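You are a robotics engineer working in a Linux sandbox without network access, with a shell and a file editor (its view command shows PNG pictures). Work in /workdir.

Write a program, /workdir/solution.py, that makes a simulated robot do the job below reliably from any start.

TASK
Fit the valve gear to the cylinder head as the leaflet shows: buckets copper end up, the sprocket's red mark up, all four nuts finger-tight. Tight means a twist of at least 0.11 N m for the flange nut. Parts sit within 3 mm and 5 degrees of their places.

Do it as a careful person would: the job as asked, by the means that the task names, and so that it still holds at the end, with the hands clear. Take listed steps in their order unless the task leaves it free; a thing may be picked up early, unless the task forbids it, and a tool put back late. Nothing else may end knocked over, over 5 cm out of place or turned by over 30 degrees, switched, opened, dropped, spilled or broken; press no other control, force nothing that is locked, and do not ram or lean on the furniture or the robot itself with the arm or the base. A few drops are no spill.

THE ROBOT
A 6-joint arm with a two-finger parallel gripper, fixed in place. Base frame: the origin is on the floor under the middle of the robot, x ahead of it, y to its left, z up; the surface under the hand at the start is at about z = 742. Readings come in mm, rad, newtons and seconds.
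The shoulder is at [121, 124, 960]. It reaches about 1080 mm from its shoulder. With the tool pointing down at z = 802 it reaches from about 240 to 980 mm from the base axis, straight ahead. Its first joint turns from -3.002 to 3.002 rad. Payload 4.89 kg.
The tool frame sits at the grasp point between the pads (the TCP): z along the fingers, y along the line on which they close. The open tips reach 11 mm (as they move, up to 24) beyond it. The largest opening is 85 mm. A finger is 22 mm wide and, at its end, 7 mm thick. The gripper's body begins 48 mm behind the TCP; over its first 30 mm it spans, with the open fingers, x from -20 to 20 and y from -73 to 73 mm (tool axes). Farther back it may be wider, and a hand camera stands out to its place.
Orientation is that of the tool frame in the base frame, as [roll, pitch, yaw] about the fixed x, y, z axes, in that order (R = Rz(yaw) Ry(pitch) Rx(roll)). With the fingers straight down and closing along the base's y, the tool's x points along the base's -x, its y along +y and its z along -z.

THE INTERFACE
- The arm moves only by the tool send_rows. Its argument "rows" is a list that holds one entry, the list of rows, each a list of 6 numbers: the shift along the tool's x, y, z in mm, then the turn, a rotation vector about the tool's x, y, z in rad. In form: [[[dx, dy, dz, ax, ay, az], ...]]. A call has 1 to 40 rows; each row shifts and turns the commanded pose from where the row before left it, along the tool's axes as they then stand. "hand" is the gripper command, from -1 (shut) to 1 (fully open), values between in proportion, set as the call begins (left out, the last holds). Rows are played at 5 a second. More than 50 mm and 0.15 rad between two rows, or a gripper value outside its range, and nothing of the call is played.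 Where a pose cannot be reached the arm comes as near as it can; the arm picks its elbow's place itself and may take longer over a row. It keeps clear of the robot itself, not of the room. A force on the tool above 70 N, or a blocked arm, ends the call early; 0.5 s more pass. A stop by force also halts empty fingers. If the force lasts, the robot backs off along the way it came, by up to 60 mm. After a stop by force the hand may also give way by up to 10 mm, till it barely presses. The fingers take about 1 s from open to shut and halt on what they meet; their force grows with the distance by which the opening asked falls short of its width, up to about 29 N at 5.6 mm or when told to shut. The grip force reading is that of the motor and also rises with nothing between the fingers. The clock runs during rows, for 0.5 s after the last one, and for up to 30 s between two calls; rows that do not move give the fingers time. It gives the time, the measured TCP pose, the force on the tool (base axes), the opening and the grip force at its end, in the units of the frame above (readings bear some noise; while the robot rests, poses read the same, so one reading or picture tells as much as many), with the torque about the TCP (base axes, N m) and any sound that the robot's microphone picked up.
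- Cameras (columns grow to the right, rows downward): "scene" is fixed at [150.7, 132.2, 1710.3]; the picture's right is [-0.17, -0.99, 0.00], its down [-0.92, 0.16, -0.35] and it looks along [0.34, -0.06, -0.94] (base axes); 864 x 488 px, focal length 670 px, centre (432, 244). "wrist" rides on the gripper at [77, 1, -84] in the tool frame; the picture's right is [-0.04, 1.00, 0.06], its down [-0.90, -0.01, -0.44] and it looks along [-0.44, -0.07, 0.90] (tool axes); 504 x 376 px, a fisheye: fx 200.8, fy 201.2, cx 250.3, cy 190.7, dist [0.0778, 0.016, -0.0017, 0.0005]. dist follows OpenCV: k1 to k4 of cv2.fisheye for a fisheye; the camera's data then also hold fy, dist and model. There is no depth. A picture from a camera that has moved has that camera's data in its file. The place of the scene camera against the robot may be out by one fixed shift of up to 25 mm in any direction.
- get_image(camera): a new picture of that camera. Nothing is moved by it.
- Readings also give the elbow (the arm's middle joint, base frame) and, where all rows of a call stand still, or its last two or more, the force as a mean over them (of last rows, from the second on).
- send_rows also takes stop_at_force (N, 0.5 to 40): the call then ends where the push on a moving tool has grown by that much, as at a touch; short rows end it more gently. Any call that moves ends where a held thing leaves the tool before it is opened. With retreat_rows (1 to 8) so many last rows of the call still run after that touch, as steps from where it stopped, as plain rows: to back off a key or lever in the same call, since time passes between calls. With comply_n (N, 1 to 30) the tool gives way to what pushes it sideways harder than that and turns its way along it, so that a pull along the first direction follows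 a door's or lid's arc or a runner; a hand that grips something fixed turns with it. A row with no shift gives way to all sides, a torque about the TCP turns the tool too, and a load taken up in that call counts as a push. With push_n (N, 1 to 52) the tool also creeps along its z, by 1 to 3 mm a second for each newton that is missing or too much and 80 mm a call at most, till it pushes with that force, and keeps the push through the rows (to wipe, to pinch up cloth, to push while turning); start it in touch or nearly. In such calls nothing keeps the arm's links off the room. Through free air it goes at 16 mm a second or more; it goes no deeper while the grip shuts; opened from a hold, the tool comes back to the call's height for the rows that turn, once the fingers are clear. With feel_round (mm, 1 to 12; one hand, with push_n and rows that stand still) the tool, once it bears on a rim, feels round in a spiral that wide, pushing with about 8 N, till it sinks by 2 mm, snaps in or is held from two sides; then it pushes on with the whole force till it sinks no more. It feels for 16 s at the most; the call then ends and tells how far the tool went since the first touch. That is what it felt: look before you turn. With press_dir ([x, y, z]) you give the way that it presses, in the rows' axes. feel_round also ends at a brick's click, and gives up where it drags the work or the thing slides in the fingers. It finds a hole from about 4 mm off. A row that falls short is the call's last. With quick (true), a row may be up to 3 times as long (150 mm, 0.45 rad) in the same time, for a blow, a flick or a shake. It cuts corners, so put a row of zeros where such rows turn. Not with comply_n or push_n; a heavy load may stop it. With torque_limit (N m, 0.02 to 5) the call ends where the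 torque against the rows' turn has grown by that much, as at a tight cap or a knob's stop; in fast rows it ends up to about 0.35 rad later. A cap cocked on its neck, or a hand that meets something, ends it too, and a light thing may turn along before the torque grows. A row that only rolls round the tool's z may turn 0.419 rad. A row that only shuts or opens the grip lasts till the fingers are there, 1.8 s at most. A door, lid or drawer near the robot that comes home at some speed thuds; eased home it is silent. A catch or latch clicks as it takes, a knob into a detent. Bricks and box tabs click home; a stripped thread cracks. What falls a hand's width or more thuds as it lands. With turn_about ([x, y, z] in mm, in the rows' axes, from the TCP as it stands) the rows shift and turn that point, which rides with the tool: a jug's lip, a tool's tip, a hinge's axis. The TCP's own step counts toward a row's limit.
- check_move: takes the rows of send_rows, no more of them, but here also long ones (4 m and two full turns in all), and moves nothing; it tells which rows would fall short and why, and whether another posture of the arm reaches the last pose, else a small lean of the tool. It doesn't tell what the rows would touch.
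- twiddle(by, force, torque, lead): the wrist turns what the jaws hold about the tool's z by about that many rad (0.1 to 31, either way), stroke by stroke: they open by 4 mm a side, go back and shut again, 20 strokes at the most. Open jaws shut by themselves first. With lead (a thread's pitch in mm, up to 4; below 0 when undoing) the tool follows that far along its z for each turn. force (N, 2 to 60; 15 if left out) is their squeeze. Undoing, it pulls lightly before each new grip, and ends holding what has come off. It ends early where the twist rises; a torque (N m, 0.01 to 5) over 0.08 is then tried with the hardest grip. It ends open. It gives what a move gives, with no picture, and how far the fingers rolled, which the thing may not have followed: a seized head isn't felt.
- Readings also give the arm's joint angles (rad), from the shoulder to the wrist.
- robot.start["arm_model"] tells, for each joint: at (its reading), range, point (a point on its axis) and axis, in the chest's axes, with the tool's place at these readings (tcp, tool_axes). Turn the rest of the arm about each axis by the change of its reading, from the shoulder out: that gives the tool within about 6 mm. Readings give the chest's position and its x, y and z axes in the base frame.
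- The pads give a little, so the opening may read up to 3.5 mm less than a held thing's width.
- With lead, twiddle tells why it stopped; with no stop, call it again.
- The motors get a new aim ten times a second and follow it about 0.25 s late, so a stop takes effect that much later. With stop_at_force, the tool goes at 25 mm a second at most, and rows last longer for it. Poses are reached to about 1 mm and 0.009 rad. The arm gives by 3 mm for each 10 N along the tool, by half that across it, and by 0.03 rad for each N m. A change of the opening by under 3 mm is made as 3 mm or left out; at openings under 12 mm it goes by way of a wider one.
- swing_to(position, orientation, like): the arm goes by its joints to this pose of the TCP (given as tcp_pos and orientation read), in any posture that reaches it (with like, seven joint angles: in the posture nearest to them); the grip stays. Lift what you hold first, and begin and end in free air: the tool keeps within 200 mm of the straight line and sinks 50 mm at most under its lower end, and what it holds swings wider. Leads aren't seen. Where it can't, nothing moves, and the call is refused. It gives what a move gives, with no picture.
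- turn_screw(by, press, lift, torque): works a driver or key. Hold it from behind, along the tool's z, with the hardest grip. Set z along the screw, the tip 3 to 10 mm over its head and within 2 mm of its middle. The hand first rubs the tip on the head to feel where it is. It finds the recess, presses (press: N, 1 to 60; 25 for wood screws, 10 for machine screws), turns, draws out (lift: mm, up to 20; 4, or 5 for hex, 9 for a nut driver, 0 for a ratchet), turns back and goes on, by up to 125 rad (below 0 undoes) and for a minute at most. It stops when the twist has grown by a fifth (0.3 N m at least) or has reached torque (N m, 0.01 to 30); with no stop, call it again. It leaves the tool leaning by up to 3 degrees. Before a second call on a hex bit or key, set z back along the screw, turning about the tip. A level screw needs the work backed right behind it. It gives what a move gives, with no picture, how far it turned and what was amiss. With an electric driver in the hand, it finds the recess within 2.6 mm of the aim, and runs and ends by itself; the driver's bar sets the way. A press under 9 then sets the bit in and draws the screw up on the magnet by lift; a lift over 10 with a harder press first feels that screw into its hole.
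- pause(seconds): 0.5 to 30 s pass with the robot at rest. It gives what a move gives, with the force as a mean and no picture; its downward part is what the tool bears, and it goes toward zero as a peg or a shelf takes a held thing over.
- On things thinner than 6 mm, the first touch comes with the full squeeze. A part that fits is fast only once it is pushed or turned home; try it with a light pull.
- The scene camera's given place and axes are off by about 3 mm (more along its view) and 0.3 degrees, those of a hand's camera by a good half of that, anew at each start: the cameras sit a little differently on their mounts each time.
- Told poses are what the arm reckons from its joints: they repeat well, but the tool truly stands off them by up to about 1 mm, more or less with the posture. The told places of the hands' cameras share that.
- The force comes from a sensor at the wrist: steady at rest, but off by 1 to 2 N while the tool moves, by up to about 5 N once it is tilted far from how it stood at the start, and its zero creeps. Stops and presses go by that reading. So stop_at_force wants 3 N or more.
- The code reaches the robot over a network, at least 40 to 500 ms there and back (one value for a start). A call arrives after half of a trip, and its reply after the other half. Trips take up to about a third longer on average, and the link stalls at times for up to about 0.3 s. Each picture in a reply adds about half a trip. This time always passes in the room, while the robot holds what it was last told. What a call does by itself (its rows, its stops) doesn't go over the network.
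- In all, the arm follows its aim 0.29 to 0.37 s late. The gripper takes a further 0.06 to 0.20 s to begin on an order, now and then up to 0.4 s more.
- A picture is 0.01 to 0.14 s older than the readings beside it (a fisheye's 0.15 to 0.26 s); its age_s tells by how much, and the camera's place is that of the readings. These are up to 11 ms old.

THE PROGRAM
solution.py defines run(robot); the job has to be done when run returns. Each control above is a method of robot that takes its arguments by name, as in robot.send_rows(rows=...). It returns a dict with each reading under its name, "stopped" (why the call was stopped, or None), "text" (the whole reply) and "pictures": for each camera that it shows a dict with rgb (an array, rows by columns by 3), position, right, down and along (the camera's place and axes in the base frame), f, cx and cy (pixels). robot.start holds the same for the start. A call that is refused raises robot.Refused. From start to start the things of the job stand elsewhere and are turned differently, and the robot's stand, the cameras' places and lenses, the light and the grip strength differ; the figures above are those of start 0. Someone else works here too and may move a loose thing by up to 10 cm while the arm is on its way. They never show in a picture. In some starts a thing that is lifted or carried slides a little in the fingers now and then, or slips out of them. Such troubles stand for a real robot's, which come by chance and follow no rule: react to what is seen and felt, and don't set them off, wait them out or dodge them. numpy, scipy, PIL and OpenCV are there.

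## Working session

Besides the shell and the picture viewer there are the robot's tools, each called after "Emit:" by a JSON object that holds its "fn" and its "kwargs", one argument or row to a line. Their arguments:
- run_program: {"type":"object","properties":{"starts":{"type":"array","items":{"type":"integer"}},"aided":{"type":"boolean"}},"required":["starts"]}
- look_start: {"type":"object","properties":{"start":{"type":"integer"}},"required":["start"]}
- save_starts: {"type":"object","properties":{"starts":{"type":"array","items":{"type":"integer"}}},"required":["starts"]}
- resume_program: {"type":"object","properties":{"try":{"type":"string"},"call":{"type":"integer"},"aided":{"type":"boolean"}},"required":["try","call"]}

Start 0 reads:
t: 0.0
tcp_pos: [513.9, -74.4, 1054.3]
orientation: [3.141, 0.002, 3.14]
ft_force: [0.0, 0.0, 0.0]
moment: [0.0, 0.0, 0.0]
finger_gap: 85.1
gripper_force: 0.1
joint angles: [-0.459, -0.101, 0.0, 1.895, 1.796, 1.571, -0.457]
elbow: [25.0, 25.1, 1383.1]
chest position: [-0.0, 0.0, 959.8]
chest axes: [[1.0, 0.0, 0.0], [0.0, 1.0, 0.0], [0.0, 0.0, 1.0]]
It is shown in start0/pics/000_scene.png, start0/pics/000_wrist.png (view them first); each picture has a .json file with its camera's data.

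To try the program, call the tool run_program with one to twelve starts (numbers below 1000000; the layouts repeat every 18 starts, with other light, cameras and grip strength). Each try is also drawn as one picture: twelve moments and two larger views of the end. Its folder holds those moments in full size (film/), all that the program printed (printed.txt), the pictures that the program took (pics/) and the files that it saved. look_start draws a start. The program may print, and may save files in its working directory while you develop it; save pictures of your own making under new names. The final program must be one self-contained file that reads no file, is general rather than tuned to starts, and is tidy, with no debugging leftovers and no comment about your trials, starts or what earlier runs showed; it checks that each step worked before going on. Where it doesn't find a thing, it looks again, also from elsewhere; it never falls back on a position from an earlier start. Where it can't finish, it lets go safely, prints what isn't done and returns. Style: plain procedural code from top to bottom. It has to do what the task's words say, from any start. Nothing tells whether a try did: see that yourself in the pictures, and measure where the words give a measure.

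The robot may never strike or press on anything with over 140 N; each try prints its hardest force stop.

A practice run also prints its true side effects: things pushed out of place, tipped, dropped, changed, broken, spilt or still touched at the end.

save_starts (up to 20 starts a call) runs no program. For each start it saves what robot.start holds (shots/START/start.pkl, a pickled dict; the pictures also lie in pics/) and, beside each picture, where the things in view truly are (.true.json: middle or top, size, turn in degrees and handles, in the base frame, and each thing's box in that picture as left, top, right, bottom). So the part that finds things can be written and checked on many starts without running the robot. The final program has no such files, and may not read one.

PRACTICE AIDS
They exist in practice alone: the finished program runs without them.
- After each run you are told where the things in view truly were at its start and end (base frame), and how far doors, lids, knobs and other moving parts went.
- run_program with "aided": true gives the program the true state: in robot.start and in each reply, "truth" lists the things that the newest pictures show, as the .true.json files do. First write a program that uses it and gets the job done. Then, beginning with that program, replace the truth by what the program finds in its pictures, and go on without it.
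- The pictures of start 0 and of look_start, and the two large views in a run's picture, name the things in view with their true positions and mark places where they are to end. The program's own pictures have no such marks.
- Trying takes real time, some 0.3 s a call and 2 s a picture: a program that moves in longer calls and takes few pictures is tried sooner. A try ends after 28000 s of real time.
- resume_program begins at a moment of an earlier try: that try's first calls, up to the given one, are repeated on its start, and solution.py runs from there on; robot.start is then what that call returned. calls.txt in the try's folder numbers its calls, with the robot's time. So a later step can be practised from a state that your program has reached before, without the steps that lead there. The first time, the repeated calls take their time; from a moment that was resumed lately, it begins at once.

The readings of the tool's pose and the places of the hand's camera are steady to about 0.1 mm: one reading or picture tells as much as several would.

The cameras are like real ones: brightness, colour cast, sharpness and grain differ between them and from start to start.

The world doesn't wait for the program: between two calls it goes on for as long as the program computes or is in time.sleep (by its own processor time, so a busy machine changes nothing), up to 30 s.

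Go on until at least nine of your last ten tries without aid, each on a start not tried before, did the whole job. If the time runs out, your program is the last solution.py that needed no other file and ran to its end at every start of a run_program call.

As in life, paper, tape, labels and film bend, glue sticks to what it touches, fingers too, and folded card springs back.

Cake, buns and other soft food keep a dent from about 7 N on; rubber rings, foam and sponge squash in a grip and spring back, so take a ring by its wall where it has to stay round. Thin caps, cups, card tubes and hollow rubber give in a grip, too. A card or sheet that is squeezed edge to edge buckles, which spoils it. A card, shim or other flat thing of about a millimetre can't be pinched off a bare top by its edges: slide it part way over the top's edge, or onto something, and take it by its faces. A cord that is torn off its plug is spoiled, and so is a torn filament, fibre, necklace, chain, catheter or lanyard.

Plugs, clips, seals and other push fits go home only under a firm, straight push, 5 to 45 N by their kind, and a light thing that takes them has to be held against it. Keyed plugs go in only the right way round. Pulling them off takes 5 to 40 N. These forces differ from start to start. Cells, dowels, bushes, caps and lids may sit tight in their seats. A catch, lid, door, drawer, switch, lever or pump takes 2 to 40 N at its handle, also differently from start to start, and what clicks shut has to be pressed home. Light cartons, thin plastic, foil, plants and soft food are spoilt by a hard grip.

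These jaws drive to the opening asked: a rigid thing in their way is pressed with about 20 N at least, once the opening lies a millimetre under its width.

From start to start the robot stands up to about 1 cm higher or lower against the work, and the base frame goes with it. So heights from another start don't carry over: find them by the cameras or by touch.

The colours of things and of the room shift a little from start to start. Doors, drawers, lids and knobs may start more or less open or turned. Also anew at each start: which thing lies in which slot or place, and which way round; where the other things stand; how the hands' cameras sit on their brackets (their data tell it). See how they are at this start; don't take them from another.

```bash
cd /workdir; ls -laR . | head -50; cat start0/pics/*.json; nproc; free -g; python3 -c "import cv2, numpy, scipy; print(cv2.__version__, numpy.__version__, scipy.__version__)"
```

```text
.:
total 16
drwxr-xr-x  4 agent agent 4096 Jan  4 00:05 .
drwxr-xr-x 22 root  root  4096 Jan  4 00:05 ..
drwxr-xr-x  2 agent agent 4096 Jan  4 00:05 pics
drwxr-xr-x  3 agent agent 4096 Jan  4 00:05 start0

./pics:
total 8
drwxr-xr-x 2 agent agent 4096 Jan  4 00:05 .
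drwxr-xr-x 4 agent agent 4096 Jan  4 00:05 ..

./start0:
total 12
drwxr-xr-x 3 agent agent 4096 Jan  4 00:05 .
drwxr-xr-x 4 agent agent 4096 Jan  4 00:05 ..
drwxr-xr-x 2 agent agent 4096 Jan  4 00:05 pics

./start0/pics:
total 892
drwxr-xr-x 2 agent agent   4096 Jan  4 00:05 .
drwxr-xr-x 3 agent agent   4096 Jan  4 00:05 ..
-rw-r--r-- 1 agent agent    197 Jan  1  1970 000_scene.json
-rw-r--r-- 1 agent agent 622906 Jan  1  1970 000_scene.png
-rw-r--r-- 1 agent agent    272 Jan  1  1970 000_wrist.json
-rw-r--r-- 1 agent agent 268933 Jan  1  1970 000_wrist.png
{"position": [150.7, 132.2, 1710.3], "right": [-0.1704, -0.9854, 0.0], "down": [-0.9239, 0.1598, -0.3478], "along": [0.3427, -0.0593, -0.9376], "f": 670.4, "cx": 432.0, "cy": 244.0, "age_s": 0.023}{"position": [436.9, -73.0, 1137.9], "right": [0.045, 0.9974, -0.0571], "down": [0.8966, -0.0152, 0.4426], "along": [0.4405, -0.0711, -0.8949], "f": 200.8, "cx": 250.3, "cy": 190.7, "fy": 201.2, "dist": [0.0778, 0.016, -0.0017, 0.0005], "model": "fisheye", "age_s": 0.193}2
               total        used        free      shared  buff/cache   available
Mem:               3           0           3           0           0           3
Swap:              0           0           0
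4.12.0 2.3.5 1.16.1
```

View /workdir/start0/pics/000_scene.png

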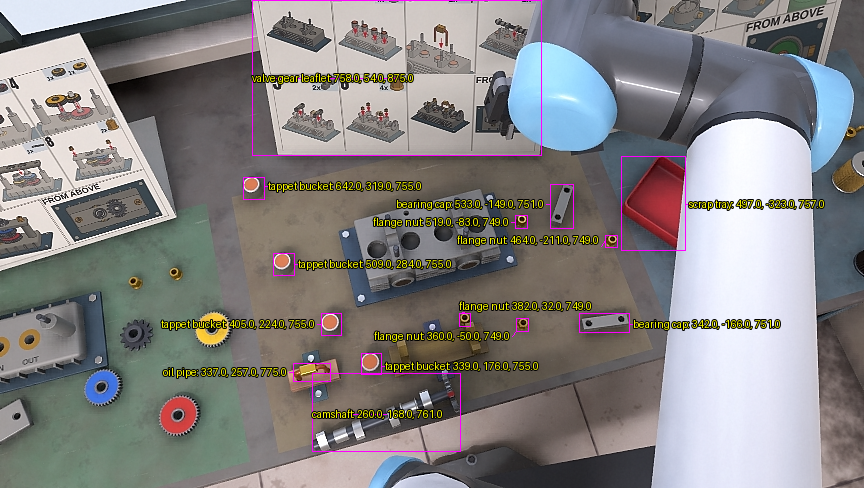

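View /workdir/start0/pics/000_wrist.png

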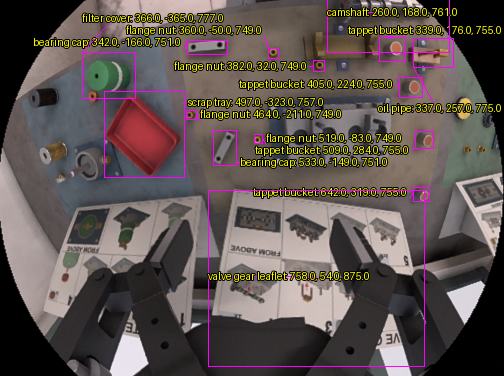

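Emit:
{"fn": "save_starts", "kwargs": {
  "starts": [0,1,2,3,4,5,6,7,8,9,10,11,12,13,14,15,16,17]
}}

```text
shots/0: start.pkl, pics/000_scene.true.json, pics/000_wrist.true.json
shots/1: start.pkl, pics/000_scene.true.json, pics/000_wrist.true.json
shots/2: start.pkl, pics/000_scene.true.json, pics/000_wrist.true.json
shots/3: start.pkl, pics/000_scene.true.json, pics/000_wrist.true.json
shots/4: start.pkl, pics/000_scene.true.json, pics/000_wrist.true.json
shots/5: start.pkl, pics/000_scene.true.json, pics/000_wrist.true.json
shots/6: start.pkl, pics/000_scene.true.json, pics/000_wrist.true.json
shots/7: start.pkl, pics/000_scene.true.json, pics/000_wrist.true.json
shots/8: start.pkl, pics/000_scene.true.json, pics/000_wrist.true.json
shots/9: start.pkl, pics/000_scene.true.json, pics/000_wrist.true.json
shots/10: start.pkl, pics/000_scene.true.json, pics/000_wrist.true.json
shots/11: start.pkl, pics/000_scene.true.json, pics/000_wrist.true.json
shots/12: start.pkl, pics/000_scene.true.json, pics/000_wrist.true.json
shots/13: start.pkl, pics/000_scene.true.json, pics/000_wrist.true.json
shots/14: start.pkl, pics/000_scene.true.json, pics/000_wrist.true.json
shots/15: start.pkl, pics/000_scene.true.json, pics/000_wrist.true.json
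shots/16: start.pkl, pics/000_scene.true.json, pics/000_wrist.true.json
shots/17: start.pkl, pics/000_scene.true.json, pics/000_wrist.true.json
```

```bash
cd /workdir; ls -R shots/0; cat shots/0/pics/000_scene.true.json; echo; cat shots/0/pics/000_wrist.true.json; python3 -c "
import pickle
s=pickle.load(open('shots/0/start.pkl','rb'))
for k,v in s.items():
    if k!='pictures': print(k,v)
for k,v in s['pictures'].items():
    print(k,{a:(b if a!='rgb' else b.shape) for a,b in v.items()})
"
```

```text
shots/0:
pics
start.pkl

shots/0/pics:
000_scene.json
000_scene.png
000_scene.true.json
000_wrist.json
000_wrist.png
000_wrist.true.json
{"time_s": 0.0, "things": [{"name": "tappet bucket", "centre": [509.0, 284.0, 755.0], "size": [26.0, 26.0, 27.0], "yaw": -87.0, "tilt": 0, "foot_top_z": [742.0, 769.0], "box": [273, 253, 294, 275]}, {"name": "tappet bucket", "centre": [339.0, 176.0, 755.0], "size": [26.0, 26.0, 27.0], "yaw": 149.0, "tilt": 0, "foot_top_z": [742.0, 769.0], "box": [361, 353, 381, 374]}, {"name": "tappet bucket", "centre": [642.0, 319.0, 755.0], "size": [26.0, 26.0, 27.0], "yaw": 133.0, "tilt": 0, "foot_top_z": [742.0, 769.0], "box": [243, 177, 264, 199]}, {"name": "tappet bucket", "centre": [405.0, 224.0, 755.0], "size": [26.0, 26.0, 27.0], "yaw": -165.0, "tilt": 0, "foot_top_z": [742.0, 769.0], "box": [321, 313, 341, 335]}, {"name": "camshaft", "centre": [260.0, 168.0, 761.0], "size": [203.0, 54.0, 54.0], "yaw": -79.0, "tilt": 12, "foot_top_z": [721.0, 800.0], "box": [312, 373, 460, 451]}, {"name": "bearing cap", "centre": [342.0, -166.0, 751.0], "size": [16.0, 66.0, 18.0], "yaw": 178.0, "tilt": 0, "foot_top_z": [742.0, 760.0], "box": [579, 313, 629, 332]}, {"name": "bearing cap", "centre": [533.0, -149.0, 751.0], "size": [16.0, 66.0, 18.0], "yaw": -120.0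, "tilt": 0, "foot_top_z": [742.0, 760.0], "box": [550, 184, 573, 228]}, {"name": "oil pipe", "centre": [337.0, 257.0, 775.0], "size": [47.0, 12.0, 58.0], "yaw": -84.0, "tilt": 0, "foot_top_z": [746.0, 804.0], "box": [293, 363, 330, 381]}, {"name": "flange nut", "centre": [464.0, -211.0, 749.0], "size": [17.0, 17.0, 14.0], "yaw": -178.0, "tilt": 0, "foot_top_z": [742.0, 756.0], "box": [605, 235, 617, 247]}, {"name": "flange nut", "centre": [382.0, 32.0, 749.0], "size": [17.0, 17.0, 14.0], "yaw": 95.0, "tilt": 0, "foot_top_z": [742.0, 756.0], "box": [459, 313, 470, 326]}, {"name": "flange nut", "centre": [519.0, -83.0, 749.0], "size": [17.0, 17.0, 14.0], "yaw": 90.0, "tilt": 0, "foot_top_z": [742.0, 756.0], "box": [515, 215, 527, 228]}, {"name": "flange nut", "centre": [360.0, -50.0, 749.0], "size": [17.0, 17.0, 14.0], "yaw": 104.0, "tilt": 0, "foot_top_z": [742.0, 756.0], "box": [516, 318, 528, 331]}, {"name": "valve gear leaflet", "centre": [758.0, 54.0, 875.0], "size": [420.0, 193.0, 265.0], "yaw": -100.0, "tilt": 0, "foot_top_z": [742.0, 1007.0], "box": [252, 0, 541, 155]}, {"name": "scrap tray", "centre": [497.0, -323.0, 757.0], "size": [110.0, 140.0, 30.0], "yaw": -48.0, "tilt": 0, "foot_top_z": [742.0, 772.0], "box": [621, 156, 685, 250]}, {"name": "filter cover", "centre": [366.0, -365.0, 777.0], "size": [58.0, 58.0, 70.0], "yaw": -105.0, "tilt": 0, "foot_top_z": [742.0, 812.0]}]}
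{"time_s": 0.0, "things": [{"name": "tappet bucket", "centre": [509.0, 284.0, 755.0], "size": [26.0, 26.0, 27.0], "yaw": -87.0, "tilt": 0, "foot_top_z": [742.0, 769.0], "box": [415, 131, 433, 148]}, {"name": "tappet bucket", "centre": [339.0, 176.0, 755.0], "size": [26.0, 26.0, 27.0], "yaw": 149.0, "tilt": 0, "foot_top_z": [742.0, 769.0], "box": [379, 37, 405, 61]}, {"name": "tappet bucket", "centre": [642.0, 319.0, 755.0], "size": [26.0, 26.0, 27.0], "yaw": 133.0, "tilt": 0, "foot_top_z": [742.0, 769.0], "box": [413, 187, 429, 201]}, {"name": "tappet bucket", "centre": [405.0, 224.0, 755.0], "size": [26.0, 26.0, 27.0], "yaw": -165.0, "tilt": 0, "foot_top_z": [742.0, 769.0], "box": [399, 77, 422, 97]}, {"name": "camshaft", "centre": [260.0, 168.0, 761.0], "size": [203.0, 54.0, 54.0], "yaw": -79.0, "tilt": 12, "foot_top_z": [721.0, 800.0], "box": [327, -25, 449, 52]}, {"name": "bearing cap", "centre": [342.0, -166.0, 751.0], "size": [16.0, 66.0, 18.0], "yaw": 178.0, "tilt": 0, "foot_top_z": [742.0, 760.0], "box": [187, 40, 227, 54]}, {"name": "bearing cap", "centre": [533.0, -149.0, 751.0], "size": [16.0, 66.0, 18.0], "yaw": -120.0, "tilt": 0, "foot_top_z": [742.0, 760.0], "box": [213, 130, 236, 165]}, {"name": "oil pipe", "centre": [337.0, 257.0, 775.0], "size": [47.0, 12.0, 58.0], "yaw": -84.0, "tilt": 0, "foot_top_z": [746.0, 804.0], "box": [413, 38, 453, 67]}, {"name": "flange nut", "centre": [464.0, -211.0, 749.0], "size": [17.0, 17.0, 14.0], "yaw": -178.0, "tilt": 0, "foot_top_z": [742.0, 756.0], "box": [186, 110, 196, 119]}, {"name": "flange nut", "centre": [382.0, 32.0, 749.0], "size": [17.0, 17.0, 14.0], "yaw": 95.0, "tilt": 0, "foot_top_z": [742.0, 756.0], "box": [313, 60, 324, 71]}, {"name": "flange nut", "centre": [519.0, -83.0, 749.0], "size": [17.0, 17.0, 14.0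], "yaw": 90.0, "tilt": 0, "foot_top_z": [742.0, 756.0], "box": [254, 134, 262, 143]}, {"name": "flange nut", "centre": [360.0, -50.0, 749.0], "size": [17.0, 17.0, 14.0], "yaw": 104.0, "tilt": 0, "foot_top_z": [742.0, 756.0], "box": [268, 48, 278, 58]}, {"name": "valve gear leaflet", "centre": [758.0, 54.0, 875.0], "size": [420.0, 193.0, 265.0], "yaw": -100.0, "tilt": 0, "foot_top_z": [742.0, 1007.0], "box": [208, 190, 424, 366]}, {"name": "scrap tray", "centre": [497.0, -323.0, 757.0], "size": [110.0, 140.0, 30.0], "yaw": -48.0, "tilt": 0, "foot_top_z": [742.0, 772.0], "box": [104, 91, 184, 177]}, {"name": "filter cover", "centre": [366.0, -365.0, 777.0], "size": [58.0, 58.0, 70.0], "yaw": -105.0, "tilt": 0, "foot_top_z": [742.0, 812.0], "box": [82, 52, 135, 98]}]}stopped None
text t: 0.0
tcp_pos: [513.9, -74.4, 1054.3]
orientation: [3.141, 0.002, 3.14]
ft_force: [0.0, 0.0, 0.0]
moment: [0.0, 0.0, 0.0]
finger_gap: 85.1
gripper_force: 0.1
joint angles: [-0.459, -0.101, 0.0, 1.895, 1.796, 1.571, -0.457]
elbow: [25.0, 25.1, 1383.1]
chest position: [-0.0, 0.0, 959.8]
chest axes: [[1.0, 0.0, 0.0], [0.0, 1.0, 0.0], [0.0, 0.0, 1.0]]
t 0.0
tcp_pos [513.9, -74.4, 1054.3]
orientation [3.141, 0.002, 3.14]
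ft_force [0.0, 0.0, 0.0]
moment [0.0, 0.0, 0.0]
finger_gap 85.1
gripper_force 0.1
joint angles [-0.459, -0.101, 0.0, 1.895, 1.796, 1.571, -0.457]
elbow [25.0, 25.1, 1383.1]
chest position [-0.0, 0.0, 959.8]
chest axes [[1.0, 0.0, 0.0], [0.0, 1.0, 0.0], [0.0, 0.0, 1.0]]
arm_model {'at': [-0.45815, -0.10053, 0.0, 1.89455, 1.79525, 1.57115, -0.4571], 'range': [[-2.96706, 2.96706], [-1.65806, 1.95477], [0.0, 0.0], [0.03491, 2.86234], [-1.15192, 4.76475], [-2.96706, 2.96706], [-3.05433, 3.05433]], 'point': [[60.0, 0.0, 0.0], [121.0, 123.8, 0.0], [121.0, 123.8, 0.0], [24.8, 25.1, 422.9], [367.7, -143.9, 336.1], [423.8, -30.0, 336.1], [513.6, -74.3, 236.2]], 'axis': [[0.0, 0.0, 1.0], [0.4423, 0.8969, 0.0], [0.0, 0.0, 0.0], [0.4423, 0.8969, 0.0], [-0.4423, -0.8969, 0.0], [-0.8969, 0.4423, -0.0011], [0.0009, -0.0007, -1.0]], 'slides': [False, False, False, False, False, False, False], 'tcp': [513.8, -74.4, 94.1], 'tool_axes': [[-1.0, 0.0011, -0.0009], [0.0011, 1.0, -0.0007], [0.0009, -0.0007, -1.0]]}
scene {'position': array([ 150.7,  132.2, 1710.3]), 'right': array([-0.1704, -0.9854,  0.    ]), 'down': array([-0.9239,  0.1598, -0.3478]), 'along': array([ 0.3427, -0.0593, -0.9376]), 'f': 670.4, 'cx': 432.0, 'cy': 244.0, 'age_s': 0.023, 'rgb': (488, 864, 3)}
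wrist {'position': array([ 436.9,  -73. , 1137.9]), 'right': array([ 0.045 ,  0.9974, -0.0571]), 'down': array([ 0.8966, -0.0152,  0.4426]), 'along': array([ 0.4405, -0.0711, -0.8949]), 'f': 200.8, 'cx': 250.3, 'cy': 190.7, 'fy': 201.2, 'dist': array([ 0.0778,  0.016 , -0.0017,  0.0005]), 'model': 'fisheye', 'age_s': 0.193, 'rgb': (376, 504, 3)}
```

```bash
cd /workdir; mkdir -p v; python3 -c "
import pickle,cv2,numpy as np
ims=[pickle.load(open(f'shots/{i}/start.pkl','rb'))['pictures']['scene']['rgb'][:,:,::-1] for i in range(18)]
for k in range(3):
    g=np.vstack([np.hstack(ims[6*k+2*r:6*k+2*r+2]) for r in range(3)])
    cv2.imwrite(f'v/scenes{k}.png',g)
cv2.imwrite('v/leaf0.png',cv2.resize(ims[0][0:160,240:560],None,fx=5,fy=5,interpolation=cv2.INTER_CUBIC))
for i in range(18):
    s=pickle.load(open(f'shots/{i}/start.pkl','rb'))
    p=s['pictures']['scene'];w=s['pictures']['wrist']
    print(i,s['tcp_pos'],s['orientation'],p['position'],p['right'],p['along'],p['f'],p['rgb'].shape,w['f'],w['rgb'].shape)
"
```

```text
0 [513.9, -74.4, 1054.3] [3.141, 0.002, 3.14] [ 150.7  132.2 1710.3] [-0.1704 -0.9854  0.    ] [ 0.3427 -0.0593 -0.9376] 670.4 (488, 864, 3) 200.8 (376, 504, 3)
1 [557.6, -24.8, 1107.0] [-3.141, 0.0, 3.14] [-172. -366. 1533.] [-0.0028 -1.      0.    ] [ 0.6649 -0.0019 -0.7469] 614.7 (488, 864, 3) 207.8 (376, 504, 3)
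2 [316.3, -435.3, 1077.5] [3.141, -0.002, -3.142] [ -10.9 -561.3 1686.8] [ 0.0799 -0.9968  0.    ] [ 0.3177  0.0255 -0.9478] 539.7 (488, 864, 3) 218.7 (376, 504, 3)
3 [303.0, -333.0, 1040.9] [-3.14, 0.0, -3.14] [-264.8 -239.  1563.2] [-0.2459 -0.9693  0.    ] [ 0.6326 -0.1605 -0.7576] 670.4 (488, 864, 3) 199.3 (376, 504, 3)
4 [246.1, -448.0, 1059.0] [3.138, 0.004, -3.142] [ 424.9 -124.3 1691.3] [-0.9931 -0.1172  0.    ] [ 0.0263 -0.2229 -0.9745] 558.5 (488, 864, 3) 221.3 (376, 504, 3)
5 [577.0, -139.6, 1082.7] [3.142, 0.0, -3.141] [ 216.8 -439.2 1671.3] [ 0.084  -0.9965  0.    ] [ 0.2917  0.0246 -0.9562] 592.4 (488, 864, 3) 197.0 (376, 504, 3)
6 [490.6, 394.3, 1030.7] [-3.141, 0.0, 3.142] [ 182.4  157.1 1701.6] [0.999  0.0444 0.    ] [-0.0125  0.2814 -0.9595] 619.1 (488, 864, 3) 208.9 (376, 504, 3)
7 [295.1, -404.6, 1126.2] [3.142, 0.0, -3.141] [ 457.4  -16.9 1745.8] [-0.989   0.1478  0.    ] [-0.0286 -0.1913 -0.9811] 607.3 (488, 864, 3) 212.5 (376, 504, 3)
8 [146.8, -414.5, 1041.1] [3.141, 0.0, -3.142] [ 339.1  -93.5 1705.2] [-0.9926 -0.1214  0.    ] [ 0.0435 -0.3553 -0.9337] 670.3 (488, 864, 3) 209.6 (376, 504, 3)
9 [169.5, -404.5, 1122.7] [-3.14, 0.0, -3.14] [ 348.7  -16.3 1771.2] [-1.      0.0056  0.    ] [-0.0014 -0.249  -0.9685] 659.4 (488, 864, 3) 202.2 (376, 504, 3)
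10 [418.6, -365.7, 1024.4] [-3.141, 0.0, -3.141] [ 534.8  276.8 1526.1] [-0.9504  0.3109  0.    ] [-0.2004 -0.6125 -0.7647] 543.6 (488, 864, 3) 199.2 (376, 504, 3)
11 [607.2, -55.1, 1030.0] [3.138, 0.0, 3.142] [ 389.9 -188.8 1800.2] [-0.9867  0.1627  0.    ] [-0.0503 -0.3053 -0.9509] 670.4 (488, 864, 3) 198.7 (376, 504, 3)
12 [213.5, -387.6, 1095.1] [-3.141, 0.0, 3.141] [ 223.8 -265.  1817.9] [-0.6191 -0.7853  0.    ] [ 0.1769 -0.1395 -0.9743] 659.0 (488, 864, 3) 202.1 (376, 504, 3)
13 [619.4, -57.2, 1048.1] [3.141, 0.0, 3.141] [  58.7 -249.5 1714.4] [-0.3172 -0.9484  0.    ] [ 0.2925 -0.0979 -0.9512] 590.3 (488, 864, 3) 206.4 (376, 504, 3)
14 [71.6, -539.9, 1115.2] [3.141, -0.002, -3.138] [ 225.1 -155.2 1744.8] [-0.9769 -0.2138  0.    ] [ 0.0629 -0.2873 -0.9558] 670.4 (488, 864, 3) 199.8 (376, 504, 3)
15 [555.3, -76.4, 1097.6] [-3.141, 0.0, 3.142] [-298.4 -698.  1394. ] [ 0.2623 -0.965   0.    ] [ 0.782   0.2126 -0.5859] 575.9 (488, 864, 3) 211.3 (376, 504, 3)
16 [541.7, -86.8, 1110.3] [3.14, -0.002, -3.141] [ 103.6 -321.9 1718.5] [-0.0822 -0.9966  0.    ] [ 0.3606 -0.0297 -0.9323] 670.4 (488, 864, 3) 206.6 (376, 504, 3)
17 [543.9, -135.6, 1100.1] [-3.14, 0.0, -3.142] [ 131.6 -232.3 1695.3] [-0.6444 -0.7647  0.    ] [ 0.2436 -0.2053 -0.9479] 593.0 (488, 864, 3) 203.2 (376, 504, 3)
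```

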